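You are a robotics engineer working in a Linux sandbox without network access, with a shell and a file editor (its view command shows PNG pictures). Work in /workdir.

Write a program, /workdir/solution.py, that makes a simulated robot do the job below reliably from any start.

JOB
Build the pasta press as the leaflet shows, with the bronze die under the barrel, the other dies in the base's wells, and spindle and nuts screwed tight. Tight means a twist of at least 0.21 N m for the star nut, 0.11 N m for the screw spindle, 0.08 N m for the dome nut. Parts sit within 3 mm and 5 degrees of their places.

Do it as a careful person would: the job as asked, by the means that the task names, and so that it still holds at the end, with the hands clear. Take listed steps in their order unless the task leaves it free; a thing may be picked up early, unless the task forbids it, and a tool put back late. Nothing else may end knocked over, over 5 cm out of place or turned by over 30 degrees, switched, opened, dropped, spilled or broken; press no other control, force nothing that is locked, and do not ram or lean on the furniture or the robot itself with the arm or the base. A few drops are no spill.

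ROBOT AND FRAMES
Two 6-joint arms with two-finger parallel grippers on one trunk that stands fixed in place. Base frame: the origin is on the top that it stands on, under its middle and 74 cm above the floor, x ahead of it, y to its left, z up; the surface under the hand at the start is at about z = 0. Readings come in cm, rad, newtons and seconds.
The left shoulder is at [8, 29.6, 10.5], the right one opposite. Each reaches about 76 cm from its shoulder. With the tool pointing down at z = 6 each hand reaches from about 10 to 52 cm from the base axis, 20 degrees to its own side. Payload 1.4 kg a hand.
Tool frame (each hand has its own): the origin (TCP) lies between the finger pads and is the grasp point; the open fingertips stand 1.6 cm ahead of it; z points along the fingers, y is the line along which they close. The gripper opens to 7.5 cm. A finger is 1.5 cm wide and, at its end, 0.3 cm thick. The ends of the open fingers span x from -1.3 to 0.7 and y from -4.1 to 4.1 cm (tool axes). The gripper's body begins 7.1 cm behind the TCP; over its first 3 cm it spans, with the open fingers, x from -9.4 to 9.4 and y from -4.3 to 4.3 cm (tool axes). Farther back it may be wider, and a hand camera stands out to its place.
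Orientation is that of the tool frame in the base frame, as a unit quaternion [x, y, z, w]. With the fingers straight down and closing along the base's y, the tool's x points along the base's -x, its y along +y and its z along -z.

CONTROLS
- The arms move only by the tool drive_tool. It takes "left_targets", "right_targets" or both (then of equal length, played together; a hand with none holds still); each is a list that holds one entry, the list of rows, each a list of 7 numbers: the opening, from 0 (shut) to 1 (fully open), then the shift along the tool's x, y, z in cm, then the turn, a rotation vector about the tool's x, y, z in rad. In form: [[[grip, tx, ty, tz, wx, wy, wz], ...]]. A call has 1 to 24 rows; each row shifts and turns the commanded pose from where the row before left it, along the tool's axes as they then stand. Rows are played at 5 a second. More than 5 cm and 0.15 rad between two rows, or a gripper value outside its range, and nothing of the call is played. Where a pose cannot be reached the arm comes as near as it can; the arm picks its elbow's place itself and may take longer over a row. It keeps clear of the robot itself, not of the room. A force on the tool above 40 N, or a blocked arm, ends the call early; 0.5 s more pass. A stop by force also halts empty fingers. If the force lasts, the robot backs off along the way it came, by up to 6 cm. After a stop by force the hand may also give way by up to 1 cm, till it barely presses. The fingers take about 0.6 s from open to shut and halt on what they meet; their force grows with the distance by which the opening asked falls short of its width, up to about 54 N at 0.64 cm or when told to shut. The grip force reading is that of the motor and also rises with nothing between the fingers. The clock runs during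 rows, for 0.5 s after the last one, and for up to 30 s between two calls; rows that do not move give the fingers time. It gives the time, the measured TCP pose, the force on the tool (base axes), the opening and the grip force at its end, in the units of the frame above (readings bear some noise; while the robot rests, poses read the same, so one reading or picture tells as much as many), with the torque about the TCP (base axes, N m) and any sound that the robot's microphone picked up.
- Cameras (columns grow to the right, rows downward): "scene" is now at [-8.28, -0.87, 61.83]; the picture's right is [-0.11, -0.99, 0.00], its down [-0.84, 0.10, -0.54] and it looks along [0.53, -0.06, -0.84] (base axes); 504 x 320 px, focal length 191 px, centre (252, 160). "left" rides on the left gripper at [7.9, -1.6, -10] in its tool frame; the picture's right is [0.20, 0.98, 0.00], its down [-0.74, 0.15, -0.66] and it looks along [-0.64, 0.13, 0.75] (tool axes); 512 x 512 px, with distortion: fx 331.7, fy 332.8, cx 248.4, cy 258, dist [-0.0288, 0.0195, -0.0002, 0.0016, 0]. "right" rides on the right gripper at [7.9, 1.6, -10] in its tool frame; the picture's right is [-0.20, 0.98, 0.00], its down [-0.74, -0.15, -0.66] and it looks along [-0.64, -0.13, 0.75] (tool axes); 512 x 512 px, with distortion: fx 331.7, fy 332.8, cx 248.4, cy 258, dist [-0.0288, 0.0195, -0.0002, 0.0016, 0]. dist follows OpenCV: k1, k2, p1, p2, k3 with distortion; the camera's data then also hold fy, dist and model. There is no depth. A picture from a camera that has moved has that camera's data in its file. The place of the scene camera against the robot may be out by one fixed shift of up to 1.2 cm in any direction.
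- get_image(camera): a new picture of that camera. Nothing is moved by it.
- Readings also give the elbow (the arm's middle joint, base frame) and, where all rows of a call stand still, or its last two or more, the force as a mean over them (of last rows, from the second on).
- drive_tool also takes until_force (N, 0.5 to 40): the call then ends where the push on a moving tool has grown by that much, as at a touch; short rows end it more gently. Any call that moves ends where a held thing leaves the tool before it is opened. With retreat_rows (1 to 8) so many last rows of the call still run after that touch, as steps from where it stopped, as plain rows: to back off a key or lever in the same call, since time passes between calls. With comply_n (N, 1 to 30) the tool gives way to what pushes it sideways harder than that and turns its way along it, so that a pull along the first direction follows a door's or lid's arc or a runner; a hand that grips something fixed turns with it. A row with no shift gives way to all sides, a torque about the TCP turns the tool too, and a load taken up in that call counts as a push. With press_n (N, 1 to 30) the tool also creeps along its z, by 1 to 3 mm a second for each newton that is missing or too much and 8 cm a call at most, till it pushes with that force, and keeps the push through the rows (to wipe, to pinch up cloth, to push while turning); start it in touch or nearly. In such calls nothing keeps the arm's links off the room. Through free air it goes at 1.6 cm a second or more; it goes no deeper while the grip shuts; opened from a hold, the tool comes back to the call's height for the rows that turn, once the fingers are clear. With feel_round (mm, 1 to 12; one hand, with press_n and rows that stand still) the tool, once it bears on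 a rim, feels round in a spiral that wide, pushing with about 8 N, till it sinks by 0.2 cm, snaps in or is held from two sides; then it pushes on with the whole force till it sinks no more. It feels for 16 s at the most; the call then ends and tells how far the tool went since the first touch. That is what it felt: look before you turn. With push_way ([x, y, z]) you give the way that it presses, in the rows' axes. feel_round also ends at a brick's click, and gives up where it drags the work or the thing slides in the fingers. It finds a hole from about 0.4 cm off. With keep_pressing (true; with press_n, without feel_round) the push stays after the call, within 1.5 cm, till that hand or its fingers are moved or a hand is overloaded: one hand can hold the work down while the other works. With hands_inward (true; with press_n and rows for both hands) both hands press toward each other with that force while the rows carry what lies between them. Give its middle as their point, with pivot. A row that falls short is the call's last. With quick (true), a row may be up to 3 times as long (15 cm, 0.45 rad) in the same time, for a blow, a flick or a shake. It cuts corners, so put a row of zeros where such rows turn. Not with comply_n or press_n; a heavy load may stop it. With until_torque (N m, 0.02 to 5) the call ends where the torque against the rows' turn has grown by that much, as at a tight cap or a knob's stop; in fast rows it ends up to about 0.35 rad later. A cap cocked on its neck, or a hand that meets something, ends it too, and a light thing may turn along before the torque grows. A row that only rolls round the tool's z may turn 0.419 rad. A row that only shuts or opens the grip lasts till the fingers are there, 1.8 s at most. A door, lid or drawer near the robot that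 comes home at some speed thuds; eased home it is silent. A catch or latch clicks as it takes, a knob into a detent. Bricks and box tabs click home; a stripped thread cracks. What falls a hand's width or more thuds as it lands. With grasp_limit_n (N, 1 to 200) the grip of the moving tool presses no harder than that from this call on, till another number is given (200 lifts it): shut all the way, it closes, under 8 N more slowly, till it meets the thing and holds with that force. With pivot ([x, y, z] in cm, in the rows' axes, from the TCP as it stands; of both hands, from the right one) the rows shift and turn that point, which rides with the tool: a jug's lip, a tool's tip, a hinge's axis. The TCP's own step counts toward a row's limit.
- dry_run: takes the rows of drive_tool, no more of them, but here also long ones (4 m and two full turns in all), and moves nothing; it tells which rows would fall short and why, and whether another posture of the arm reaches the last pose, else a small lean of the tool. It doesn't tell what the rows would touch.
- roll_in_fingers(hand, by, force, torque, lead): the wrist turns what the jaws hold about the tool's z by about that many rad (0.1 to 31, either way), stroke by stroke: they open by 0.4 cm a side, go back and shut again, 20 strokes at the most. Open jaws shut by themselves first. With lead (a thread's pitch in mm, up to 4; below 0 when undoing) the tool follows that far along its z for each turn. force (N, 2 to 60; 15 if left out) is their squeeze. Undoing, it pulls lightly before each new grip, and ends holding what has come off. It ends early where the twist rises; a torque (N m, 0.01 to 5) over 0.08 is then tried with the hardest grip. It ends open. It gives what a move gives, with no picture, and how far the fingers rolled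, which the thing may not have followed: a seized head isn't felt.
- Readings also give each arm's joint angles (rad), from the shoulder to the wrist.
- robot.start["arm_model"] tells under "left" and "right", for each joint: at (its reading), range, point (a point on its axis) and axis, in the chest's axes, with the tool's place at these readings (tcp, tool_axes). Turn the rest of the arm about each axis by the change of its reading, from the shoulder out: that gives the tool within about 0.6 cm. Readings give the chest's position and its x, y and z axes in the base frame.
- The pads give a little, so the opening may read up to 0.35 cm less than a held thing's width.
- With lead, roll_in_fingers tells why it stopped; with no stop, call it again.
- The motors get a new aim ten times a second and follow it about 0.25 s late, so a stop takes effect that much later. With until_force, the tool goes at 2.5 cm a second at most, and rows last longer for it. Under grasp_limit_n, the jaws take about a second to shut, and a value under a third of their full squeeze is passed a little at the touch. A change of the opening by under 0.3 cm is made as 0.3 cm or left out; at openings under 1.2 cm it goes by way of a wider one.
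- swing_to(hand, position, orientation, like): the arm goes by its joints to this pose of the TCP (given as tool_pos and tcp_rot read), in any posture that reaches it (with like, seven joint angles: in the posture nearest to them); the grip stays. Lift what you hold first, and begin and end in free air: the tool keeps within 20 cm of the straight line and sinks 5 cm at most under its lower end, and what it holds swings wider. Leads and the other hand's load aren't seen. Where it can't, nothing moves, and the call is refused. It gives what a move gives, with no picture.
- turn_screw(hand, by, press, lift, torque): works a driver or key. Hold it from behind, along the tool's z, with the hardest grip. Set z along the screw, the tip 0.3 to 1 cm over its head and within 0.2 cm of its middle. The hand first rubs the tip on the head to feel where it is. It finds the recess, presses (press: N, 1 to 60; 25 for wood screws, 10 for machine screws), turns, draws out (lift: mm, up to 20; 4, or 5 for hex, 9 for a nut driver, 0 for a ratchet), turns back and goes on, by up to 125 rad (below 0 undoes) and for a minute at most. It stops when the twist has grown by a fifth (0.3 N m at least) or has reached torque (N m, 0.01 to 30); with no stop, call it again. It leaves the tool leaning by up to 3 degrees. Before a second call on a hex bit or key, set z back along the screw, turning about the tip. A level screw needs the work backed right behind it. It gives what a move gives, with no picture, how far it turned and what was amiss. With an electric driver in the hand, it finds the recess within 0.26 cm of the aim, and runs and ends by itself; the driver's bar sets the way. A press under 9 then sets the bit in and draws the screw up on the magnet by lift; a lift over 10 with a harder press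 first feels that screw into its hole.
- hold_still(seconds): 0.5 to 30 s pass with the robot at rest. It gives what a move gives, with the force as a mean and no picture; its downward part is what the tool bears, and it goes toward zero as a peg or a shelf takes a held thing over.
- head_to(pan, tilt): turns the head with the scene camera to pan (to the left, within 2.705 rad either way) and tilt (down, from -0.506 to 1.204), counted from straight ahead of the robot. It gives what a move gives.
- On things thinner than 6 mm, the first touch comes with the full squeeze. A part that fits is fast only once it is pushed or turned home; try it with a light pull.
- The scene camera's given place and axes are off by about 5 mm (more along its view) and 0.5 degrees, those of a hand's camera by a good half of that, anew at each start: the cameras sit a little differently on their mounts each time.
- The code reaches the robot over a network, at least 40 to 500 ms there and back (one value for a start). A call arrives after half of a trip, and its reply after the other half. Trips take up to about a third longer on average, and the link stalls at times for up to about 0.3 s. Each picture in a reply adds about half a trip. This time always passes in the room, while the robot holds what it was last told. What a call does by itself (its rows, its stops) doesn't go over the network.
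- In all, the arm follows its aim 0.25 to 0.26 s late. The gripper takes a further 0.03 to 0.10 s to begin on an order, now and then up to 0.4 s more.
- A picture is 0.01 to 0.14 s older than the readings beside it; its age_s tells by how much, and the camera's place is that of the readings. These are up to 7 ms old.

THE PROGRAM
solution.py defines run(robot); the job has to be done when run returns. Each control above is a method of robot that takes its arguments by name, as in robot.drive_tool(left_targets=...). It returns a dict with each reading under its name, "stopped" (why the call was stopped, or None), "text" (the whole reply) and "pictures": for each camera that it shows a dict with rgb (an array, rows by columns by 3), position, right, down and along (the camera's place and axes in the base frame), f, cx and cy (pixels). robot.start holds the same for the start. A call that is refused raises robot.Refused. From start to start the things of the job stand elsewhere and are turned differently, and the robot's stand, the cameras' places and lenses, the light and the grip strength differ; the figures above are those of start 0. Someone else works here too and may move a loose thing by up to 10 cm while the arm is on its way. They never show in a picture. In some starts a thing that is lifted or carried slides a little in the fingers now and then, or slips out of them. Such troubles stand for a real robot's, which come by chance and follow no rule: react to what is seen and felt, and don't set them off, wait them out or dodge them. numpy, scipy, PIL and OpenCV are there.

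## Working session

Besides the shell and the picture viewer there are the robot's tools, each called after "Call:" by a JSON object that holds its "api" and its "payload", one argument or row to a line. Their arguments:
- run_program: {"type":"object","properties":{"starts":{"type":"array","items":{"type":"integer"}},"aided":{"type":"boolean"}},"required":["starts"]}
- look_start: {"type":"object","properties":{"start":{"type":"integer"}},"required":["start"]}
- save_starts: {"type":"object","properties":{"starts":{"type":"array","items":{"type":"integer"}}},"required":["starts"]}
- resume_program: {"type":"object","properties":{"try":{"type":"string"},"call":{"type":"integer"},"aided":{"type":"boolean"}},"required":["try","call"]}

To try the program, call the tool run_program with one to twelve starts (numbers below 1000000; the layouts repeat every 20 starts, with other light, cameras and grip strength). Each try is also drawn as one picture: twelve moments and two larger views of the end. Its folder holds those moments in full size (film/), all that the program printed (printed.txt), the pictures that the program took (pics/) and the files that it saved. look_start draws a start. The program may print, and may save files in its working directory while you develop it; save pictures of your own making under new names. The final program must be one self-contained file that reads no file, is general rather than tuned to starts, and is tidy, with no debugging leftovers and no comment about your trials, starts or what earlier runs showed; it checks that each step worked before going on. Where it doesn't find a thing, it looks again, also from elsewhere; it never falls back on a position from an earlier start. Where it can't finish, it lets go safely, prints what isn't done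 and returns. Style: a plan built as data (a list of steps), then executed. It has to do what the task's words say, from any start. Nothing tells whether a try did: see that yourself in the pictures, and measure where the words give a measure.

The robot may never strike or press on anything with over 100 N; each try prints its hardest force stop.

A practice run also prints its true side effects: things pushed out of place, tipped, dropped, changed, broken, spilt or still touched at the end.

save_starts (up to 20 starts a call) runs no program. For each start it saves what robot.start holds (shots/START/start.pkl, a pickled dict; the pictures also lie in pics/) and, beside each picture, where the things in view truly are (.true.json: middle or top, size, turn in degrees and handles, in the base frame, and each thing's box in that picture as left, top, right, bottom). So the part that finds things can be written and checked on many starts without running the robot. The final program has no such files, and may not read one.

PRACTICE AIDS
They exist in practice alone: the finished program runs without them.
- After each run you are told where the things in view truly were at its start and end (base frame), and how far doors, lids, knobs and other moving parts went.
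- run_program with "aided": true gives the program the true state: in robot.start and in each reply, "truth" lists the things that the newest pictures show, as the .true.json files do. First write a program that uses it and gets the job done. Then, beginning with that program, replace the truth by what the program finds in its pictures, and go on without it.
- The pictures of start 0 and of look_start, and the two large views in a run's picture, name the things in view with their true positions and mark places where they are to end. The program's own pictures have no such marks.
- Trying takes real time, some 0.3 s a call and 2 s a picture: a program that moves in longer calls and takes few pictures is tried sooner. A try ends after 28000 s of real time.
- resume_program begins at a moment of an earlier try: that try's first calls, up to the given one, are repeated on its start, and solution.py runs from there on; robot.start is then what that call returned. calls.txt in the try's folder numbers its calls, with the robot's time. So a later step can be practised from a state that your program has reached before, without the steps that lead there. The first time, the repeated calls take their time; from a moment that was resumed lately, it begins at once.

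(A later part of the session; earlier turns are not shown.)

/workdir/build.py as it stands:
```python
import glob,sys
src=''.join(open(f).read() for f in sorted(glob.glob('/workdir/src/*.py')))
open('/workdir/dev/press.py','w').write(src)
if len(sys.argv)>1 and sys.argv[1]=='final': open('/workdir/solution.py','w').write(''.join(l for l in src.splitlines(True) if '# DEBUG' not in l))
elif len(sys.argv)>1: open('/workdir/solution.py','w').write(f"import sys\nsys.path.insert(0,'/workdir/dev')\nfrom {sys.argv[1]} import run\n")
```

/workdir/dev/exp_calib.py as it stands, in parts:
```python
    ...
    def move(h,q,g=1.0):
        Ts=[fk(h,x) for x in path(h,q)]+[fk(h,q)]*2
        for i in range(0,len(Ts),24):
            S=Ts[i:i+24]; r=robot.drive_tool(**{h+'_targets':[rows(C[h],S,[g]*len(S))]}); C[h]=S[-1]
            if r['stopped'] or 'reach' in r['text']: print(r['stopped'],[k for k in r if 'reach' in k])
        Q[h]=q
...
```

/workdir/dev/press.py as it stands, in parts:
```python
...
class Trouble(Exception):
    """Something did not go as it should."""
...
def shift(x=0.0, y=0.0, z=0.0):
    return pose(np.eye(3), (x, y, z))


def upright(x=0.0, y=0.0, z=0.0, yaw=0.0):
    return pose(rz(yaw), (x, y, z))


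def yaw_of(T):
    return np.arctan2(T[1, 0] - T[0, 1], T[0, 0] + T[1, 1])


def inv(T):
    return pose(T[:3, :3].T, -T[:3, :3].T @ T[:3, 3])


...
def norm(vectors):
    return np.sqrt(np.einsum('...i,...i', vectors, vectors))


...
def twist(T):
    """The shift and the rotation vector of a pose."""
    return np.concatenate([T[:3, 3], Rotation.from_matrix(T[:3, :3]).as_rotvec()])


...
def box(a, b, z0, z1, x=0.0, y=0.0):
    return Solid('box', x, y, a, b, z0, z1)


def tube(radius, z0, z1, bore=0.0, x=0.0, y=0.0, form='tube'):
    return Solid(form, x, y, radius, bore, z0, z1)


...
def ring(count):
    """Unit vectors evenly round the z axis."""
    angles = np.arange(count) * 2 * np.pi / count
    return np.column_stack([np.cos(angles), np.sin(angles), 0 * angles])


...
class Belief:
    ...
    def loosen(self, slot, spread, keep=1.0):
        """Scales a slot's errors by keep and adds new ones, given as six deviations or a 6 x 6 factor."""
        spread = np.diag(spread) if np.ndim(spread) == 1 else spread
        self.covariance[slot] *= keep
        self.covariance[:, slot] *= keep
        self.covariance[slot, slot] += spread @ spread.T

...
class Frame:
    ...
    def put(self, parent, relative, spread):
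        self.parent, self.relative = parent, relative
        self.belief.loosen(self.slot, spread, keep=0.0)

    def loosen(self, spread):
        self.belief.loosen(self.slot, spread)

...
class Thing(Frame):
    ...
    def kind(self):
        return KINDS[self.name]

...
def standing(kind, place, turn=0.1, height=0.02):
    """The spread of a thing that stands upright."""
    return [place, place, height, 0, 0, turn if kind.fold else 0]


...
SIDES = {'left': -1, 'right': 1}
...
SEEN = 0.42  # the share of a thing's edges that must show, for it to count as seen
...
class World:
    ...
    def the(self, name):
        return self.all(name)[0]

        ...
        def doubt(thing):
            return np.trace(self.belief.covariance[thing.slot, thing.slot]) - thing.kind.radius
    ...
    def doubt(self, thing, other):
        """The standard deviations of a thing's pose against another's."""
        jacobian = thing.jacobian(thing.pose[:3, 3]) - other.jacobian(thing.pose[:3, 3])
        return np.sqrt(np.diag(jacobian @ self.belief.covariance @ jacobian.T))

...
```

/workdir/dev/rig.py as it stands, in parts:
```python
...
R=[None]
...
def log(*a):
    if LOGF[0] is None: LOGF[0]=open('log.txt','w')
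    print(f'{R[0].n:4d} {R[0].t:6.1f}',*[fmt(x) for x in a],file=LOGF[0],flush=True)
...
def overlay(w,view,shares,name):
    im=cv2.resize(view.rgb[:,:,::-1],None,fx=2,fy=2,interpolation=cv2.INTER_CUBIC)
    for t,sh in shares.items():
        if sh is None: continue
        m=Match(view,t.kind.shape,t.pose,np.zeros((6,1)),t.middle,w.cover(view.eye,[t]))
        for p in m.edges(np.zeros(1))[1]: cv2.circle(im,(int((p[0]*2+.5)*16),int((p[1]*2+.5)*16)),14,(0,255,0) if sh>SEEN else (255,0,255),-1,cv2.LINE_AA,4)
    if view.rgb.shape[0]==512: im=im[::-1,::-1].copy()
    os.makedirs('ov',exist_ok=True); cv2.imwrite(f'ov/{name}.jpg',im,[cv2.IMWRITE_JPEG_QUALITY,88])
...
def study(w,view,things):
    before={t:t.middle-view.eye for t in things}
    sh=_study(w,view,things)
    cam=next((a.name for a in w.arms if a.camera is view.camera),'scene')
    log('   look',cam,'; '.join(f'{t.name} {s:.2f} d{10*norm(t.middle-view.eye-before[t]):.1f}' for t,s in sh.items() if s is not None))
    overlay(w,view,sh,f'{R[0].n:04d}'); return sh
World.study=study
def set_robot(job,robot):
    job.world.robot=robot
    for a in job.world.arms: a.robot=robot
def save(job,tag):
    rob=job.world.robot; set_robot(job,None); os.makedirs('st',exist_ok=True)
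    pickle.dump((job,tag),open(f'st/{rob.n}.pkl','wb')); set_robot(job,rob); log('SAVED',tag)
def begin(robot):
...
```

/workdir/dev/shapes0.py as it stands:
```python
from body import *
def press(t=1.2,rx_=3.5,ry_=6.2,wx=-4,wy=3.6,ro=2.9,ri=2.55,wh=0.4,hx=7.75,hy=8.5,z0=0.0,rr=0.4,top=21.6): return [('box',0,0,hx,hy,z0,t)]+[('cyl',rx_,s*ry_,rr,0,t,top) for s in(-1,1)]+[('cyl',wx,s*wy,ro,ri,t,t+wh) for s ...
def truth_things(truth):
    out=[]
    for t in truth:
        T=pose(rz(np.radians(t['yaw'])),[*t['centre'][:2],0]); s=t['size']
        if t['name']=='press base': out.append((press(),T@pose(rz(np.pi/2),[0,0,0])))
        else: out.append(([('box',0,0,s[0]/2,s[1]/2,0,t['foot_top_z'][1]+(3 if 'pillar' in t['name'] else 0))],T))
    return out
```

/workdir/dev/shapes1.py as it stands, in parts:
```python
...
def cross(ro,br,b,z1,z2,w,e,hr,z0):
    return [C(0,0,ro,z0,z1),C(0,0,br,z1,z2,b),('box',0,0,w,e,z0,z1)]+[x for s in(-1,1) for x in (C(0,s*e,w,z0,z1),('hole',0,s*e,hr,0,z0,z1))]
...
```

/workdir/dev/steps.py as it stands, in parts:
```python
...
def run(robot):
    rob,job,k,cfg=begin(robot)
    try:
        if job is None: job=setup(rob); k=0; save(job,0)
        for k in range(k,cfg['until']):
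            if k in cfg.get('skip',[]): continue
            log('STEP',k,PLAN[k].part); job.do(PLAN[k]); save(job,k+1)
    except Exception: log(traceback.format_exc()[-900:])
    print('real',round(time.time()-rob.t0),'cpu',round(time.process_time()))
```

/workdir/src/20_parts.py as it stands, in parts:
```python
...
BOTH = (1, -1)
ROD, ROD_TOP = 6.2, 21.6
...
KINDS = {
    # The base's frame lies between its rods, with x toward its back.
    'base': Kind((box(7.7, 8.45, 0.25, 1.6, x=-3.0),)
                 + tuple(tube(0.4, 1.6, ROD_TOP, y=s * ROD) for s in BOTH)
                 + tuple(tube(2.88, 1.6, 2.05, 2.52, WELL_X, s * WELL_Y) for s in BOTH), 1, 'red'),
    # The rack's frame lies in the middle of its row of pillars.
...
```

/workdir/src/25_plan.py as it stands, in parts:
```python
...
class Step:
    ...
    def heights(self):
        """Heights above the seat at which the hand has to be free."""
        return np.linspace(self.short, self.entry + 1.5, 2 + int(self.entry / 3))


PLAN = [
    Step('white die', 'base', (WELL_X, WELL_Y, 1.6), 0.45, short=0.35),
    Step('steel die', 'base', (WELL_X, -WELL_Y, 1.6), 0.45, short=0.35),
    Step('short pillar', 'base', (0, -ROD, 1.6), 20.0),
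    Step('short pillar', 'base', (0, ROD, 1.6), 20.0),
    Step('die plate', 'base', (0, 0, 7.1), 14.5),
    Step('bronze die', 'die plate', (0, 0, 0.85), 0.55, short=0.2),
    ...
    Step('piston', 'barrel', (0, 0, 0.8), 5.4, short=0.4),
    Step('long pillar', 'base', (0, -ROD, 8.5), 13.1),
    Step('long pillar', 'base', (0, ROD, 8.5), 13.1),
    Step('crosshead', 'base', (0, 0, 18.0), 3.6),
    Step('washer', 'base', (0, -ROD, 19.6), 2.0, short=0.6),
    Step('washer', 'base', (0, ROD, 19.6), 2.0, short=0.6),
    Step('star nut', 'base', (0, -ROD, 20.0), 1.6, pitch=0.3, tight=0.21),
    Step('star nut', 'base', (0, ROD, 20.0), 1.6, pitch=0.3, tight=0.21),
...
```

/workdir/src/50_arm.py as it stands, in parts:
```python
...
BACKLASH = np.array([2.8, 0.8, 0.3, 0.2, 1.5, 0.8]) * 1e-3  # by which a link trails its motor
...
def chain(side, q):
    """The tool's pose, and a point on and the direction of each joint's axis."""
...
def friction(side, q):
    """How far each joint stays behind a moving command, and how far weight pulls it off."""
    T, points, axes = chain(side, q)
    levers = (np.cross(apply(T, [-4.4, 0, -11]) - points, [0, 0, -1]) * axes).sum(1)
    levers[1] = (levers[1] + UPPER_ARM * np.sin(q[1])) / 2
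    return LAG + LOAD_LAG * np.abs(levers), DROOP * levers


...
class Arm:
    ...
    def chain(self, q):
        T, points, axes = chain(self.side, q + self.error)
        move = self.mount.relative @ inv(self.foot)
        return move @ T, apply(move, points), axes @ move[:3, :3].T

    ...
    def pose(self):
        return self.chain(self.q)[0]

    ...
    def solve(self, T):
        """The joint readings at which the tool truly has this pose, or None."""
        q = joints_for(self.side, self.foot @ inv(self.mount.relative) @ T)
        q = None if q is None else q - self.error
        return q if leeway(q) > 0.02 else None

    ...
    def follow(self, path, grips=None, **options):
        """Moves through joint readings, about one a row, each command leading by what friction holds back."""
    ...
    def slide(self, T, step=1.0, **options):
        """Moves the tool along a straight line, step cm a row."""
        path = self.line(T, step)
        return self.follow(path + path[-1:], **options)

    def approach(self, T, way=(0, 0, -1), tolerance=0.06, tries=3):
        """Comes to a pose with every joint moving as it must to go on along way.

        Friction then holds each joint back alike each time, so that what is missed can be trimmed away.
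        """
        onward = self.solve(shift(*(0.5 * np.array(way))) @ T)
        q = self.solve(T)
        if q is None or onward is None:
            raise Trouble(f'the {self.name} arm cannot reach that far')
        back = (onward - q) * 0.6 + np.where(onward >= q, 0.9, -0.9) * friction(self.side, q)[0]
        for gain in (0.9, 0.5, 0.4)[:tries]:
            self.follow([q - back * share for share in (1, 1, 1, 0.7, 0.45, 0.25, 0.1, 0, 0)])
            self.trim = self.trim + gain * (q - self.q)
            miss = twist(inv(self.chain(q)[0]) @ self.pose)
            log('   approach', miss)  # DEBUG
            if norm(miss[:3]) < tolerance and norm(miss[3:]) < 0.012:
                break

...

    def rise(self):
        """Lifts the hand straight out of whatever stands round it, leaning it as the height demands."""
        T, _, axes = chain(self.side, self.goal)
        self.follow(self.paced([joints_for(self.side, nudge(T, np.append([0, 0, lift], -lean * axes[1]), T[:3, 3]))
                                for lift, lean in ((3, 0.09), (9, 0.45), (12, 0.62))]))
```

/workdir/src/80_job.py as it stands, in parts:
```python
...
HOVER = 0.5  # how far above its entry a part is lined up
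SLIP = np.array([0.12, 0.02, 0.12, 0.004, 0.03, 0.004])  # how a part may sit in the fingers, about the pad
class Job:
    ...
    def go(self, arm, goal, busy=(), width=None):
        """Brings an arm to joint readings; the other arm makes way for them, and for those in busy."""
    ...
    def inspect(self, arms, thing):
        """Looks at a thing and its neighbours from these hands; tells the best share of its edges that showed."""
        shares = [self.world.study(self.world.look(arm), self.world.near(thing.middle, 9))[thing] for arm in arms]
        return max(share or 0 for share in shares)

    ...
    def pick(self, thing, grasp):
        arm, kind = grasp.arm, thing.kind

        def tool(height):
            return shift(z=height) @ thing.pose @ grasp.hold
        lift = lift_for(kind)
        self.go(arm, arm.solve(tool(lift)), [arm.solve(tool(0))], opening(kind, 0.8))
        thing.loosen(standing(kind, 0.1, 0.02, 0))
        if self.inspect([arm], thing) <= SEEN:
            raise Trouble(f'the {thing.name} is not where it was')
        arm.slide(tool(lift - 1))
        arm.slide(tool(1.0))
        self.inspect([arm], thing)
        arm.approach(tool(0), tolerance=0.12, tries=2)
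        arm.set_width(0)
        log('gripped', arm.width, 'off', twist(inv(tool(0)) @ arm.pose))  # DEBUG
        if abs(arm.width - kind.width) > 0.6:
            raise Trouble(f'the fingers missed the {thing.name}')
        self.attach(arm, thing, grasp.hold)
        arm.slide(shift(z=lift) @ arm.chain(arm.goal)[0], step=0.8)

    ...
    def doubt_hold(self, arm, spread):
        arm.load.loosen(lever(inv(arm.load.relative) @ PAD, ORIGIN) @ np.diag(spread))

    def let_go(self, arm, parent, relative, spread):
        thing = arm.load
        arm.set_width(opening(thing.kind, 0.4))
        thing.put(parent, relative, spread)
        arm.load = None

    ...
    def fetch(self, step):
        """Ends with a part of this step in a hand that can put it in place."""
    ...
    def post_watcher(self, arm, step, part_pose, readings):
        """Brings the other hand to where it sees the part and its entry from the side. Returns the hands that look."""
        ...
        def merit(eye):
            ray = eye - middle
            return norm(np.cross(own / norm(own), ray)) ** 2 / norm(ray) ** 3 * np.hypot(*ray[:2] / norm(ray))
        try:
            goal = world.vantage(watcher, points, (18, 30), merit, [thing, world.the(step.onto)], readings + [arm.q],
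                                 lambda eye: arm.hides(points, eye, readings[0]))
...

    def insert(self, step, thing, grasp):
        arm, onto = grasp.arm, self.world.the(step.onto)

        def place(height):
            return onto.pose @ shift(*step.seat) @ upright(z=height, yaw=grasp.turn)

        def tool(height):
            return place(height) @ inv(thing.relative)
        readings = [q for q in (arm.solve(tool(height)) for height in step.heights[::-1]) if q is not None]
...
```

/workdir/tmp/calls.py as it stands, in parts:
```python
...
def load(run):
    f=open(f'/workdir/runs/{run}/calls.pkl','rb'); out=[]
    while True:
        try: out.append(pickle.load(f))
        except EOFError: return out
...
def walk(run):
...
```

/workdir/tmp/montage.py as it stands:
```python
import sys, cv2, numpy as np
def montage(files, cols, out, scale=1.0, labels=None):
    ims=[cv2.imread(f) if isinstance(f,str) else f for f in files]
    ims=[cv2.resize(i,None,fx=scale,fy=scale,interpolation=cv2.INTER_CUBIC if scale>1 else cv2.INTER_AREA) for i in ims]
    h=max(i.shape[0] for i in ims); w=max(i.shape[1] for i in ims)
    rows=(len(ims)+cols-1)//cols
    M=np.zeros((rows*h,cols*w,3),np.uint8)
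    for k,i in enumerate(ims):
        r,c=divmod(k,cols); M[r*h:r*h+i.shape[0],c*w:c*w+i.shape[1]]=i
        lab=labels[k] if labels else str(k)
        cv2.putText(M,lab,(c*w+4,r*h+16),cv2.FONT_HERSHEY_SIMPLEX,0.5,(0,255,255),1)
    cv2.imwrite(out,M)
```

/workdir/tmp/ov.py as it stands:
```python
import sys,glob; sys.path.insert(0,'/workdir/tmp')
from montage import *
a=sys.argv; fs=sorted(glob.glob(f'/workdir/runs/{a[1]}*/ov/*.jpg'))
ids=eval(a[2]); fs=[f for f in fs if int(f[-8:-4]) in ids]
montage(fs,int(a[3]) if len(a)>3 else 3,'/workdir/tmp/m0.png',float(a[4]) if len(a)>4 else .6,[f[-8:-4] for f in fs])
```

```bash
cd /workdir && cat > tmp/a.py <<'E'
from calls import *
C=load('019_start101')
for c in C[::-1]:
    if c[2].get('truth'):
        for t in c[2]['truth']:
            if t['name'] in('press base','short pillar','white die','steel die','long pillar'): print({k:v for k,v in t.items() if k not in('box',)})
        break
import json
for t in json.load(open('shots/1/pics/000_scene.true.json'))['things']: print(t['name'],t.get('size'),t.get('foot_top_z'))
E
python tmp/a.py; cat dev/bundle.py; python tmp/ov.py 019 "[46,47,79,100,101,111]" 3 0.55
```

```text
{'name': 'press base', 'centre': [31.0, 10.1, 10.8], 'size': [17.0, 15.5, 21.6], 'yaw': -87.0, 'tilt': 0, 'foot_top_z': [0.0, 21.6]}
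{'name': 'short pillar', 'centre': [34.2, 3.9, 4.6], 'size': [2.0, 2.0, 5.5], 'yaw': -115.0, 'tilt': 0, 'foot_top_z': [1.8, 7.3]}
{'name': 'long pillar', 'centre': [41.5, 42.2, 5.6], 'size': [2.0, 2.0, 9.5], 'yaw': -77.0, 'tilt': 0, 'foot_top_z': [0.8, 10.3]}
{'name': 'short pillar', 'centre': [33.8, 16.3, 4.6], 'size': [2.0, 2.0, 5.5], 'yaw': 176.0, 'tilt': 0, 'foot_top_z': [1.8, 7.3]}
{'name': 'long pillar', 'centre': [43.9, 31.4, 5.6], 'size': [2.0, 2.0, 9.5], 'yaw': -77.0, 'tilt': 0, 'foot_top_z': [0.8, 10.3]}
{'name': 'white die', 'centre': [26.5, 13.4, 2.5], 'size': [4.8, 4.8, 1.4], 'yaw': -76.0, 'tilt': 0, 'foot_top_z': [1.8, 3.2]}
{'name': 'steel die', 'centre': [26.8, 6.2, 2.5], 'size': [4.8, 4.8, 1.4], 'yaw': -148.0, 'tilt': 0, 'foot_top_z': [1.8, 3.2]}
press base [17.0, 15.5, 21.6] [0.0, 21.6]
short pillar [2.0, 2.0, 5.5] [0.8, 6.3]
long pillar [2.0, 2.0, 9.5] [0.8, 10.3]
brass washer [2.4, 2.4, 0.4] [1.6, 2.0]
short pillar [2.0, 2.0, 5.5] [0.8, 6.3]
long pillar [2.0, 2.0, 9.5] [0.8, 10.3]
brass washer [2.4, 2.4, 0.4] [1.6, 2.0]
die plate [15.4, 7.1, 1.4] [0.0, 1.4]
crosshead bar [15.4, 3.9, 2.1] [0.0, 2.1]
bronze die [4.8, 4.8, 1.4] [0.0, 1.4]
white die [4.8, 4.8, 1.4] [0.0, 1.4]
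brass barrel [5.7, 5.7, 6.2] [0.0, 6.2]
nylon piston [4.8, 4.8, 5.0] [0.0, 5.0]
hand wheel [9.0, 9.0, 2.4] [0.0, 2.4]
star nut [3.3, 2.9, 2.0] [0.0, 2.0]
screw spindle [3.2, 3.2, 11.9] [0.8, 12.7]
from shapes0 import *
def bundle(obs, make, x0, fixed=(), iters=6, prior=0.3, verbose=True, spread=None):
    """obs: list of dict(view, T, others); make(**x)->shape. Each obs pose T is refined freely (spread), dims shared."""
    x=dict(x0); keys=[k for k in x if k not in fixed]
    for it in range(iters):
        A=np.eye(len(keys))/prior**2; b=np.array([(x0[k]-x[k])/prior**2 for k in keys]); st=[]; sh=[]
        for o in obs:
            v=o['view']; S=o.get('spread',spread); piv=o['T'][:3,3]; oth=o.get('others',())
            P,uv,n=edges(v,make(**x),o['T'],oth)
            if len(P)<8: st.append(None); continue
            Jd=[]
            for k in keys:
                y=dict(x); y[k]+=1e-6; u2=edges(v,make(**y),o['T'],oth)[1]
                Jd.append(((u2-uv)*n).sum(1)/1e-6 if len(u2)==len(uv) else np.zeros(len(uv)))
            Jd=np.clip(np.array(Jd).T,-200,200); Jp=np.einsum('ni,nij->nj',n,motion(v,P,piv))@S
            sig=max(0.7,3.0*0.7**it); at,w=peaks(v,uv,n,int(2*sig+2))
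            p=w*np.exp(-0.5*(at/sig)**2); tot=p.sum(1); W=tot/(tot+0.15); r=(p*at).sum(1)/(tot+1e-9); sh.append(np.mean(np.minimum(tot/0.6,1)))
            Hp=(Jp.T*W)@Jp+np.eye(Jp.shape[1]); C=(Jp.T*W)@Jd; gp=Jp.T@(W*r)
            A+=(Jd.T*W)@Jd-C.T@np.linalg.solve(Hp,C); b+=Jd.T@(W*r)-C.T@np.linalg.solve(Hp,gp); st.append((Hp,C,gp,S,piv))
        dx=np.linalg.solve(A,b)
        for k,d in zip(keys,dx): x[k]+=d
        for o,s in zip(obs,st):
            if s: o['T']=nudge(o['T'],s[3]@np.linalg.solve(s[0],s[2]-s[1]@dx),s[4])
        if verbose and (it%3==2 or it==iters-1): print(it,'share %.3f'%np.mean(sh),{k:round(float(x[k]),3) for k in keys})
    return x
```

View /workdir/tmp/m0.png

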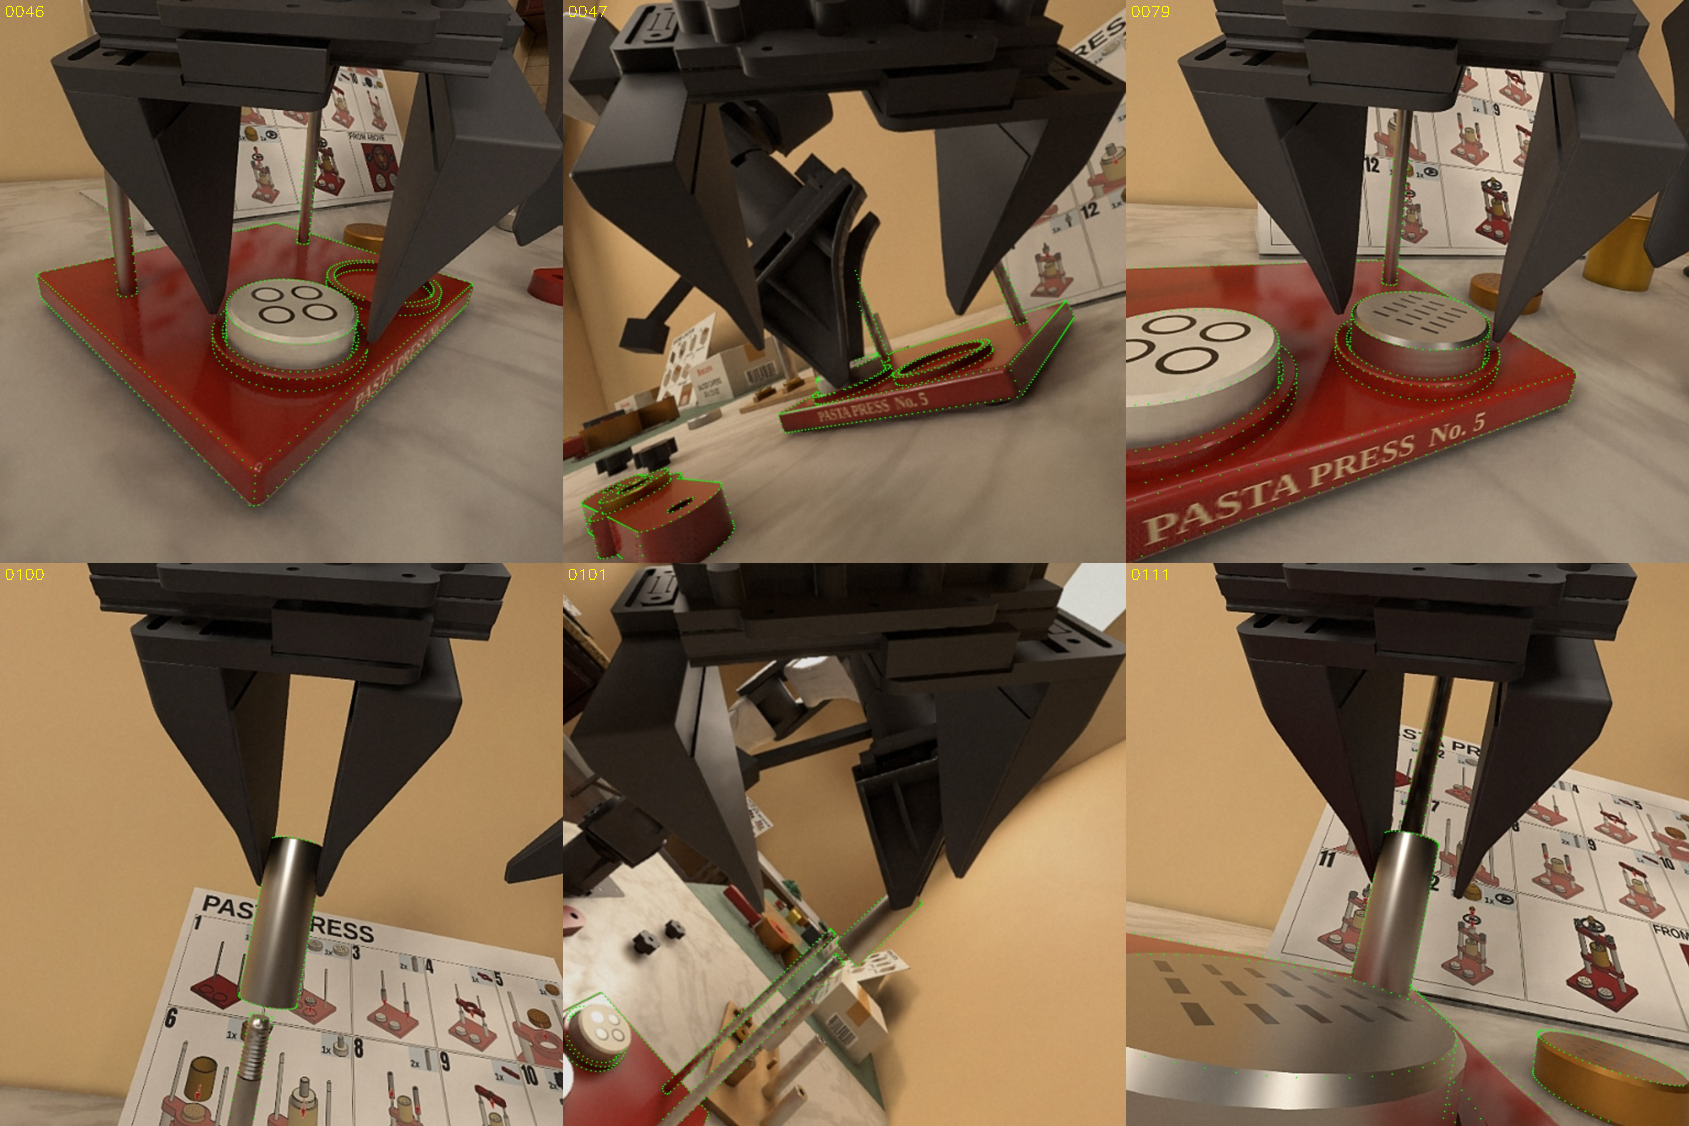

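```bash
cd /workdir && python - <<'E'
s=open('src/20_parts.py').read()
s=s.replace("box(7.7, 8.45, 0.25, 1.6, x=-3.0)","box(7.7, 8.45, 0.35, 1.78, x=-3.0)")
s=s.replace("tuple(tube(0.4, 1.6, ROD_TOP, y=s * ROD) for s in BOTH)","tuple(tube(0.4, 1.78, ROD_TOP - 0.15, y=s * ROD) for s in BOTH)")
s=s.replace("tube(2.88, 1.6, 2.05, 2.52,","tube(2.88, 1.78, 2.2, 2.52,")
open('src/20_parts.py','w').write(s)
s=open('src/25_plan.py').read()
for a,b in (("WELL_Y, 1.6), 0.45","WELL_Y, 1.8), 0.4"),("ROD, 1.6), 20.0","ROD, 1.8), 19.8"),("7.1), 14.5","7.3), 14.3"),("8.5), 13.1","8.7), 12.9"),("18.0), 3.6","18.2), 3.4"),("19.6), 2.0","19.8), 1.8"),("20.0), 1.6","20.2), 1.4")):
    assert a in s; s=s.replace(a,b)
open('src/25_plan.py','w').write(s)
s=open('src/50_arm.py').read()
a=s.index("    def approach("); b=s.index("    def rise(")
s=s[:a]+'''    def move(self, x=0.0, y=0.0, z=0.0, step=1.0, **options):
        """Shifts the goal along the world's axes."""
        return self.slide(shift(x, y, z) @ self.chain(self.goal)[0], step, **options)

    def approach(self, T, tolerance):
        """Comes to a pose with every joint moving as it must to go on downward.

        Friction then holds each joint back alike each time, so that what is missed can be trimmed away.
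        """
        q, onward = self.solve(T), self.solve(shift(z=-0.5) @ T)
        if q is None or onward is None:
            raise Trouble(f'the {self.name} arm cannot reach that far')
        heading = np.where(onward >= q, 1.0, -1.0)
        back = (onward - q) * 0.6 + 0.9 * heading * friction(self.side, q)[0]
        q = q + BACKLASH * (heading - self.heading)
        for gain in (0.75, 0.5, 0.4):
            self.follow([q - back * share for share in (1, 1, 1, 0.7, 0.45, 0.25, 0.1, 0, 0)])
            self.trim = self.trim + gain * (q - self.q)
            miss = self.pose[:3, 3] - T[:3, 3]
            log('   approach', 10 * miss)  # DEBUG
            if norm(miss / tolerance) < 1:
                break

    def wiggle(self, radius):
        """Circles round the goal, out to a radius and back."""
        T = self.chain(self.goal)[0]
        sizes = radius * np.sin(np.linspace(0.3, np.pi, 22))
        self.follow([self.solve(shift(*size * way) @ T) for size, way in zip(sizes, np.tile(ring(7), (4, 1)))])

'''+s[b:]
open('src/50_arm.py','w').write(s)
s=open('src/80_job.py').read()
s=s.replace("arm.approach(tool(0), tolerance=0.12, tries=2)","arm.approach(tool(0), [0.2, 0.2, 0.12])")
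s=s.replace("        arm.slide(shift(z=lift) @ arm.chain(arm.goal)[0], step=0.8)","        arm.move(z=lift, step=0.8)")
s=s.replace("""            ray = eye - middle
            return norm(np.cross(own / norm(own), ray)) ** 2 / norm(ray) ** 3 * np.hypot(*ray[:2] / norm(ray))
""","""            ray = eye - middle
            across = norm(np.cross(own / norm(own), ray / norm(ray)))
            return across ** 2 / norm(ray) * np.exp(-3 * (ray[2] / norm(ray) - 0.35) ** 2)
""")
a=s.index("    def insert(")
s=s[:a]+'''    def seat(self, step, turn=0.0, height=0.0):
        """The pose of a part at a height above its seat."""
        return self.world.the(step.onto).pose @ shift(*step.seat) @ upright(z=height, yaw=turn)

    def line_up(self, step, arm, turn, eyes):
        """Brings the held part to just above its entry."""
        thing, height = arm.load, step.entry + HOVER
        self.doubt_hold(arm, SLIP)
        if self.inspect(eyes, thing) <= SEEN:
            raise Trouble(f'the {thing.name} does not show in the hand')
        for _ in range(3):
            arm.approach(self.seat(step, turn, height) @ inv(thing.relative), [0.08, 0.08, 0.2])
            self.inspect(eyes, thing)
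            miss = twist(inv(self.seat(step, turn, height)) @ thing.pose)
            log('miss', miss, 'sd', self.world.doubt(thing, self.world.the(step.onto)))  # DEBUG
            if norm(miss[:2]) < 0.1 and norm(miss[3:5]) < 0.02 and (thing.kind.fold != 2 or abs(miss[5]) < 0.01):
                break

    def height(self, step, thing):
        """How far a part is above its seat."""
        return (inv(self.seat(step)) @ thing.pose)[2, 3]

    def enter(self, step, arm, turn, eyes):
        """Lowers the held part onto or into what guides it."""
        thing = arm.load
        depth = step.entry - 0.9 if step.entry > 1.2 else step.short - 0.3
        for _ in range(4):
            self.line_up(step, arm, turn, eyes)
            arm.move(z=depth - self.height(step, thing), step=0.25)
            log('in', self.height(step, thing) - depth)  # DEBUG
            if self.height(step, thing) > depth + 0.3:
                arm.wiggle(0.25)
                log('wiggled', self.height(step, thing) - depth)  # DEBUG
            self.doubt_hold(arm, SLIP)
            self.inspect(eyes, thing)
            log('seen', twist(inv(self.seat(step, turn, depth)) @ thing.pose))  # DEBUG
            if self.height(step, thing) < max(step.entry - 0.5, 0.2):
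                return
            arm.move(z=2.0)
        raise Trouble(f'the {thing.name} does not go in')

    def insert(self, step, thing, grasp):
        arm, onto, turn = grasp.arm, self.world.the(step.onto), grasp.turn

        def tool(height):
            return self.seat(step, turn, height) @ inv(thing.relative)
        readings = [q for q in (arm.solve(tool(height)) for height in step.heights[::-1]) if q is not None]
        self.go(arm, arm.solve(tool(step.heights[-1])), readings)
        eyes = self.post_watcher(arm, step, self.seat(step, turn, step.entry + HOVER), readings)
        self.enter(step, arm, turn, eyes)
        if step.entry > 1.2:
            arm.slide(tool(step.short + 0.5), step=0.6, until_force=15)
            arm.slide(tool(step.short - 0.15), step=0.3)
            log('down', twist(inv(self.seat(step, turn, step.short)) @ thing.pose))  # DEBUG
        self.let_go(arm, onto, shift(*step.seat) @ upright(yaw=turn), [0.1, 0.1, 0.2, 0.02, 0.02, 0.01])
        share = self.inspect(eyes, thing)
        log('check', share, twist(inv(self.seat(step, turn)) @ thing.pose))  # DEBUG
        thing.put(onto, upright(*thing.relative[:2, 3], step.seat[2], yaw_of(thing.relative)),
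                  standing(thing.kind, 0.04, 0.005))
        thing.mounted = True
        self.world.the('base').loosen(standing(KINDS['base'], 0.03, 0.003, 0))

    def do(self, step):
        self.insert(step, *self.fetch(step))
'''
open('src/80_job.py','w').write(s)
s=open('dev/rig.py').read()
s=s.replace("    overlay(w,view,sh,f'{R[0].n:04d}'); return sh","""    overlay(w,view,sh,f'{R[0].n:04d}')
    rob=w.robot; w.robot=None
    for a in w.arms: a.robot=None
    cov=w.belief.covariance; w.belief.covariance=None
    with open('looks.pkl','ab') as f: pickle.dump((R[0].n,cam,view.pose,w,[sh.get(t) for t in w.things]),f)
    w.belief.covariance=cov; w.robot=rob
    for a in w.arms: a.robot=rob
    return sh""")
open('dev/rig.py','w').write(s)
s=open('dev/steps.py').read()
s=s.replace("        for k in range(k,cfg","        exec(cfg.get('fix',''))\n        for k in range(k,cfg")
open('dev/steps.py','w').write(s)
E
python build.py steps; echo '{"until":13,"resume":["019_start101",160],"fix":"for t in job.world.things:\n  if t.mounted: t.relative[2,3]=1.8\njob.world.arms[0].mount.loosen([0,0,.2,0,0,0]); job.world.arms[1].mount.loosen([0,0,.2,0,0,0]); job.world.the(\"base\").loosen([.2,.2,0,0,0,0])"}' > dev/cfg.json
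```

```text
(no output)
```

Call:
{"api": "resume_program", "payload": {
  "try": "019_start101",
  "call": 160,
  "aided": true
}}

```text
start 101: the program ran to its end; ended at 1008 s after 318 calls; force stops 0; side effects: none; picture: runs/020_start101/film.png
truly, at the start (base frame, cm): press base middle [31.0, 10.1, 10.8], turned -87.0 degrees; short pillar middle [42.7, 36.8, 3.6], turned -77.0 degrees; long pillar middle [41.5, 42.2, 5.6], turned -77.0 degrees; brass washer middle [35.5, 40.8, 1.8], turned -77.0 degrees; short pillar middle [45.2, 26.1, 3.6], turned -77.0 degrees; long pillar middle [43.9, 31.4, 5.6], turned -77.0 degrees; brass washer middle [36.7, 35.4, 1.8], turned -77.0 degrees; die plate middle [17.4, -11.3, 0.7], turned -121.0 degrees; crosshead bar middle [13.4, 16.6, 1.1], turned -91.0 degrees; bronze die middle [34.0, -4.5, 0.7], turned -110.0 degrees; white die middle [34.0, -12.7, 0.7], turned -85.0 degrees; brass barrel middle [36.3, -20.2, 3.1], turned -91.0 degrees; nylon piston middle [27.4, -25.3, 2.5], turned -108.0 degrees; hand wheel middle [33.0, -35.9, 1.2], turned -86.0 degrees; star nut middle [18.8, 32.4, 1.0], turned -78.0 degrees; screw spindle middle [38.2, 27.4, 6.8], turned -77.0 degrees
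truly, at the end (base frame, cm): press base middle [31.0, 10.1, 10.8], turned -87.0 degrees; short pillar middle [34.3, 3.9, 4.6], turned -115.0 degrees; long pillar middle [34.3, 4.0, 13.5], turned -109.0 degrees; brass washer middle [34.2, 4.0, 20.0], turned -137.0 degrees; short pillar middle [33.7, 16.3, 4.6], turned 176.0 degrees; long pillar middle [33.8, 16.4, 13.5], turned -67.0 degrees; brass washer middle [33.7, 16.4, 20.0], turned -107.0 degrees; die plate middle [34.0, 10.1, 8.0], turned -87.0 degrees; crosshead bar middle [34.0, 10.2, 19.3], turned -87.0 degrees; white die middle [26.5, 13.4, 2.5], turned -76.0 degrees; steel die middle [26.8, 6.2, 2.5], turned -148.0 degrees; brass barrel middle [34.2, 10.0, 11.8], turned -28.0 degrees; nylon piston middle [34.1, 10.1, 12.1], turned -47.0 degrees; hand wheel middle [33.0, -35.9, 1.2], turned -86.0 degrees; star nut middle [18.8, 32.4, 1.0], turned -78.0 degrees; star nut middle [17.8, 42.8, 1.0], turned -114.0 degrees
real 1154 cpu 47
```

```bash
cd /workdir && grep -v "look\|approach" runs/020_start101/log.txt | cut -c1-200
```

```text
 160  387.4 STEP 4 die plate
 160  387.4 direct left 0.06 45.00
 163  400.4    resync [-10.6 5.3 0.6 mm -1.2 -2.0 1.2 deg]
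 170  408.8 gripped 1.54 off [-0.5 0.1 0.1 mm -0.2 -0.2 -0.2 deg]
 173  421.6    resync [10.2 -1.0 3.0 mm 0.1 2.8 -0.1 deg]
 182  436.5 miss [0.5 -1.7 0.8 mm 0.0 -0.1 -0.4 deg] sd [0.4 0.3 0.4 mm 0.2 0.2 0.3 deg]
 186  442.5 miss [1.1 0.0 0.5 mm 0.1 0.2 -0.0 deg] sd [0.3 0.3 0.4 mm 0.1 0.2 0.2 deg]
 189  445.9 miss [1.6 -0.5 -1.0 mm -0.2 0.0 -0.0 deg] sd [0.3 0.3 0.3 mm 0.1 0.1 0.2 deg]
 190  448.8 in 0.98
 191  453.9 wiggled 1.00
 193  453.9 seen [4.9 -3.5 10.1 mm 0.2 -0.8 -0.0 deg]
 199  459.9 miss [0.9 -1.5 -0.1 mm 0.0 0.1 -0.0 deg] sd [0.3 0.3 0.3 mm 0.2 0.2 0.2 deg]
 202  463.3 miss [1.6 -0.4 -0.4 mm 0.1 -0.2 -0.0 deg] sd [0.3 0.3 0.3 mm 0.1 0.1 0.2 deg]
 205  466.7 miss [1.1 -0.9 0.0 mm -0.1 -0.0 -0.1 deg] sd [0.3 0.3 0.3 mm 0.1 0.1 0.2 deg]
 206  469.6 in 0.92
 207  474.7 wiggled 0.00
 209  474.7 seen [0.4 -0.6 -0.1 mm 1.0 0.9 0.2 deg]
 211  483.7 down [-1.0 -0.1 0.9 mm 0.4 1.2 0.2 deg]
 214  485.0 check 0.80 [-0.2 -0.1 0.7 mm 0.1 -0.2 -0.2 deg]
 214  485.0 SAVED 5
 214  485.0 STEP 5 bronze die
 214  485.0 direct left 5.17 20.00
 217  501.9    resync [-6.5 3.3 -4.7 mm -0.4 -1.0 0.2 deg]
 226  515.9 gripped 4.66 off [-2.1 0.1 -2.1 mm -0.2 -0.3 -0.1 deg]
 237  541.0 miss [0.2 -0.4 -0.6 mm -0.1 0.2 -0.1 deg] sd [0.3 0.2 0.2 mm 0.3 0.3 0.9 deg]
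 238  544.3 in 0.23
 240  544.3 seen [-0.4 0.5 1.9 mm -0.8 -1.4 -0.1 deg]
 243  547.8 check 0.86 [-0.4 0.5 0.6 mm -0.4 -0.7 -0.0 deg]
 243  547.8 SAVED 6
 243  547.8 STEP 6 barrel
 243  547.8 direct left 1.04 55.00
 247  567.7    resync [-10.5 1.7 -2.0 mm -0.2 -1.0 0.2 deg]
 256  581.8 gripped 5.61 off [-2.3 -0.5 -0.1 mm 0.0 -0.1 0.0 deg]
 259  590.9    resync [14.8 3.2 2.3 mm -0.7 2.8 2.3 deg]
 269  610.0 miss [0.2 -1.2 0.4 mm 0.1 0.3 0.0 deg] sd [0.3 0.2 0.2 mm 0.2 0.2 0.9 deg]
 274  618.9 miss [0.1 -0.7 -0.2 mm 0.0 0.2 -0.2 deg] sd [0.3 0.2 0.2 mm 0.2 0.2 0.9 deg]
 275  622.4 in 0.31
 276  627.5 wiggled 0.34
 278  627.5 seen [-0.2 -2.6 3.5 mm -0.0 0.2 -0.0 deg]
 281  630.0 check 0.88 [-0.3 -2.3 -0.0 mm 0.2 0.2 -0.0 deg]
 281  630.0 SAVED 7
 281  630.0 STEP 7 piston
 281  630.0 direct left 1.30 40.00
 285  648.2    resync [-35.2 11.5 -11.7 mm -2.1 -5.4 0.4 deg]
 293  660.1 gripped 1.67 off [3.5 -1.2 2.1 mm -0.1 0.5 0.1 deg]
 305  686.9 miss [1.2 1.3 0.0 mm 0.3 -0.0 -0.0 deg] sd [0.3 0.2 0.2 mm 0.2 0.2 0.9 deg]
 309  693.1 miss [0.4 -0.3 0.0 mm 0.0 0.1 -0.2 deg] sd [0.2 0.2 0.2 mm 0.2 0.2 0.9 deg]
 310  696.4 in -0.08
 312  696.4 seen [0.4 0.4 -0.9 mm -1.2 -1.2 -0.0 deg]
 314  701.8 down [-0.1 1.9 0.0 mm -0.4 0.1 -0.3 deg]
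 317  703.0 check 0.89 [0.1 0.3 0.7 mm -1.7 0.5 -0.0 deg]
 317  703.0 SAVED 8
 317  703.0 STEP 8 long pillar
 317  703.0 direct left 0.42 55.00
 319  712.3    resync [-13.8 6.2 -7.1 mm -1.2 -0.1 1.8 deg]
 327  723.3 gripped 1.87 off [-1.0 -0.5 0.0 mm 0.1 0.0 0.5 deg]
 341  757.1 miss [-0.0 0.1 -0.9 mm 0.1 0.1 0.1 deg] sd [0.4 1.3 0.5 mm 0.3 0.3 0.9 deg]
 342  760.1 in 0.01
 344  760.1 seen [0.4 -0.1 0.1 mm 0.0 -0.0 0.1 deg]
 346  768.6 down [0.4 -0.3 0.5 mm -0.2 -0.4 0.2 deg]
 349  770.8 check 0.97 [0.4 -0.2 0.5 mm -0.0 0.2 0.0 deg]
 349  770.8 SAVED 9
 349  770.8 STEP 9 long pillar
 349  770.8 direct left 0.41 55.00
 358  791.7 gripped 1.89 off [-0.9 -0.1 0.5 mm 0.4 -0.3 0.3 deg]
 367  808.6 miss [1.0 -0.2 -0.6 mm 0.3 0.1 0.1 deg] sd [0.4 0.4 0.4 mm 0.3 0.3 0.9 deg]
 368  811.7 in 0.01
 370  811.7 seen [0.4 0.2 0.2 mm 0.3 0.1 0.2 deg]
 372  819.7 down [0.8 0.1 0.7 mm -0.4 -0.5 0.3 deg]
 375  821.0 check 0.99 [0.4 -0.6 0.5 mm -0.1 0.1 -0.0 deg]
 375  821.0 SAVED 10
 375  821.0 STEP 10 crosshead
 375  821.0 direct right 0.13 42.00
 385  843.2 gripped 3.94 off [-0.6 0.2 -0.7 mm 0.0 -0.2 0.1 deg]
 388  852.2    resync [11.3 -1.0 4.8 mm -0.4 2.3 0.7 deg]
 398  868.7 miss [-1.8 -0.1 -0.1 mm 0.0 -0.0 0.1 deg] sd [0.3 0.3 0.2 mm 0.1 0.2 0.2 deg]
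 401  872.4 miss [-1.4 0.0 -0.3 mm 0.1 0.1 -0.0 deg] sd [0.2 0.3 0.2 mm 0.1 0.2 0.2 deg]
 404  876.1 miss [-1.2 -0.3 1.0 mm 0.2 -0.2 -0.1 deg] sd [0.2 0.2 0.2 mm 0.1 0.1 0.2 deg]
 405  879.6 in 0.97
 406  884.7 wiggled 0.11
 408  884.7 seen [-0.3 0.7 2.0 mm 1.2 -0.8 -0.4 deg]
 410  889.2 down [1.0 0.8 1.3 mm 0.4 -0.6 0.2 deg]
 413  890.5 check 0.91 [0.3 -0.1 0.4 mm -0.0 -0.1 -0.0 deg]
 413  890.5 SAVED 11
 413  890.5 STEP 11 washer
 413  890.5 direct left 2.46 35.00
 422  908.7 gripped 2.27 off [-0.3 -0.9 -0.0 mm 0.3 -0.0 0.1 deg]
 425  919.3    resync [4.9 6.7 5.7 mm -2.1 -0.1 1.4 deg]
 436  941.3 miss [1.9 0.3 0.4 mm -0.2 0.1 -0.2 deg] sd [1.0 0.9 0.6 mm 0.5 0.5 0.9 deg]
 439  945.0 miss [2.1 0.5 0.9 mm -0.2 -0.2 -0.1 deg] sd [0.9 0.8 0.6 mm 0.5 0.4 0.9 deg]
 443  951.2 miss [1.2 -0.1 -0.2 mm -0.1 -0.1 -0.1 deg] sd [0.9 0.7 0.5 mm 0.4 0.4 0.9 deg]
 444  954.4 in 0.15
 446  954.4 seen [1.0 -0.1 1.4 mm -0.1 -0.3 -0.1 deg]
 448  958.4 down [-0.5 -0.4 -1.1 mm -0.0 -0.1 -0.1 deg]
 451  959.7 check 0.89 [-0.2 -0.4 -0.2 mm -0.0 0.7 0.0 deg]
 451  959.7 SAVED 12
 451  959.7 STEP 12 washer
 451  959.7 direct left 2.52 35.00
 460  978.6 gripped 2.27 off [-1.0 0.0 -0.6 mm 0.2 -0.0 0.2 deg]
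 470  998.6 miss [0.8 -0.4 -0.2 mm -0.0 -0.0 -0.0 deg] sd [1.2 0.4 0.5 mm 0.5 0.5 0.9 deg]
 471 1002.0 in -0.12
 473 1002.0 seen [1.1 -0.2 -1.0 mm 0.2 0.6 0.1 deg]
 475 1005.8 down [0.3 -0.1 -1.3 mm 0.1 0.0 0.1 deg]
 478 1006.9 check 0.88 [0.4 -0.2 0.4 mm -0.1 0.9 -0.0 deg]
 478 1006.9 SAVED 13
```

```bash
cd /workdir && cat > tmp/a.py <<'E'
from calls import *
np.set_printoptions(precision=2,suppress=True,linewidth=200)
prev={}
for name,h,k,r,n,qs,q in walk('020_start101'):
    if h is None: continue
    d=chain(SIDES[h],qs[-1])[0][:3,3]-chain(SIDES[h],q)[0][:3,3]
    extra=[l for l in r['text'].split('\n') if not l.startswith(('t:','left_','right_','chest','head pan')) and 'joints allow' not in l]
    if n in range(244,248) or n in range(257,261) or n in range(282,287) or n in (161,162,163,164) or extra: print(n,h,len(qs),'dt',round(r['t']-prev.get('t',0),1),'q',qs[-1],'min',qs.min(0),'maxstep',np.abs(np.diff(qs,axis=0)).max(0) if len(qs)>1 else '',d,extra)
    prev['t']=r['t']
E
python tmp/a.py
```

```text
161 left 24 dt 394.0 q [ 0.63 -0.82  2.66  0.16  1.53  0.12] min [ 0.47 -0.94  2.66 -0.26  1.53  0.01] maxstep [0.06 0.04 0.03 0.08 0.01 0.03] [ 0.43 -0.87  1.56] []
162 left 24 dt 5.5 q [1.37 0.12 2.04 0.13 1.59 0.  ] min [ 0.7  -0.78  2.04 -0.33  1.41 -0.12] maxstep [0.07 0.06 0.06 0.07 0.03 0.08] [ 0.88 -0.06 -0.12] []
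163 left 1 dt 0.9 q [1.36 0.14 2.03 0.14 1.6  0.  ] min [1.36 0.14 2.03 0.14 1.6  0.  ] maxstep  [ 0.81 -0.13 -0.12] []
164 left 1 dt 0.9 q [1.38 0.11 2.07 0.17 1.56 0.03] min [1.38 0.11 2.07 0.17 1.56 0.03] maxstep  [-0.29  0.8  -0.74] []
244 right 24 dt 7.0 q [-0.48 -0.51  1.82  1.1   1.33 -0.32] min [-0.48 -0.51  1.82  0.48  0.9  -1.06] maxstep [0.07 0.03 0.02 0.05 0.03 0.05] [-0.63 -0.27  0.47] []
245 right 6 dt 1.9 q [-0.75 -0.6   1.77  1.27  1.44 -0.14] min [-0.75 -0.6   1.77  1.13  1.35 -0.29] maxstep [0.08 0.03 0.02 0.05 0.03 0.05] [-0.62  0.01  0.15] []
246 left 24 dt 5.7 q [0.72 0.12 1.25 1.38 1.83 0.67] min [0.68 0.1  1.2  0.96 1.83 0.67] maxstep [0.02 0.04 0.06 0.06 0.03 0.03] [-0.1  -0.26  0.38] []
247 left 23 dt 5.3 q [ 1.03  0.6   1.4   0.12  1.54 -0.03] min [ 0.72 -0.24  1.28  0.12  1.54 -0.03] maxstep [0.03 0.08 0.06 0.08 0.02 0.11] [ 0.52 -1.11  0.2 ] []
257 left 8 dt 2.3 q [ 1.03  0.54  1.43  0.15  1.55 -0.01] min [ 1.03  0.54  1.43  0.    1.55 -0.01] maxstep [0.   0.01 0.02 0.03 0.   0.  ] [ 1.17 -1.07  5.24] []
258 left 24 dt 5.9 q [ 0.91 -0.2   2.07  0.57  2.3   0.69] min [ 0.91 -0.41  1.47  0.15  1.58  0.01] maxstep [0.01 0.08 0.04 0.06 0.08 0.07] [ 1.01 -0.39  0.73] []
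259 left 1 dt 0.9 q [ 0.91 -0.2   2.08  0.56  2.31  0.7 ] min [ 0.91 -0.2   2.08  0.56  2.31  0.7 ] maxstep  [ 1.06 -0.51  0.77] []
260 left 2 dt 1.1 q [ 0.91 -0.25  2.05  0.52  2.36  0.69] min [ 0.91 -0.25  2.05  0.52  2.35  0.69] maxstep [0.   0.01 0.   0.02 0.01 0.  ] [ 1.43 -0.22  3.3 ] []
282 right 24 dt 6.9 q [-0.24 -0.53  1.97  0.86  1.37 -0.63] min [-0.24 -0.53  1.97  0.07  1.23 -1.61] maxstep [0.07 0.01 0.03 0.06 0.01 0.07] [-0.53 -0.4   0.63] []
283 right 12 dt 3.0 q [-0.75 -0.6   1.77  1.27  1.44 -0.14] min [-0.75 -0.6   1.77  0.89  1.38 -0.59] maxstep [0.07 0.01 0.03 0.06 0.01 0.07] [-0.64 -0.02  0.36] []
284 left 24 dt 5.6 q [1.15 0.33 1.34 0.73 2.   0.41] min [ 0.93 -0.3   1.34  0.45  2.    0.41] maxstep [0.03 0.07 0.08 0.05 0.05 0.05] [-0.16 -0.43 -0.29] []
285 left 10 dt 2.7 q [ 1.2   0.92  0.63  0.79  1.61 -0.01] min [ 1.16  0.4   0.63  0.74  1.61 -0.01] maxstep [0.01 0.08 0.09 0.01 0.05 0.05] [-0.08 -0.25 -0.97] []
286 left 5 dt 1.7 q [1.21 0.83 0.8  0.78 1.57 0.03] min [1.2  0.83 0.68 0.78 1.57 0.02] maxstep [0.   0.01 0.04 0.   0.01 0.  ] [-0.25  0.23  1.07] []
```

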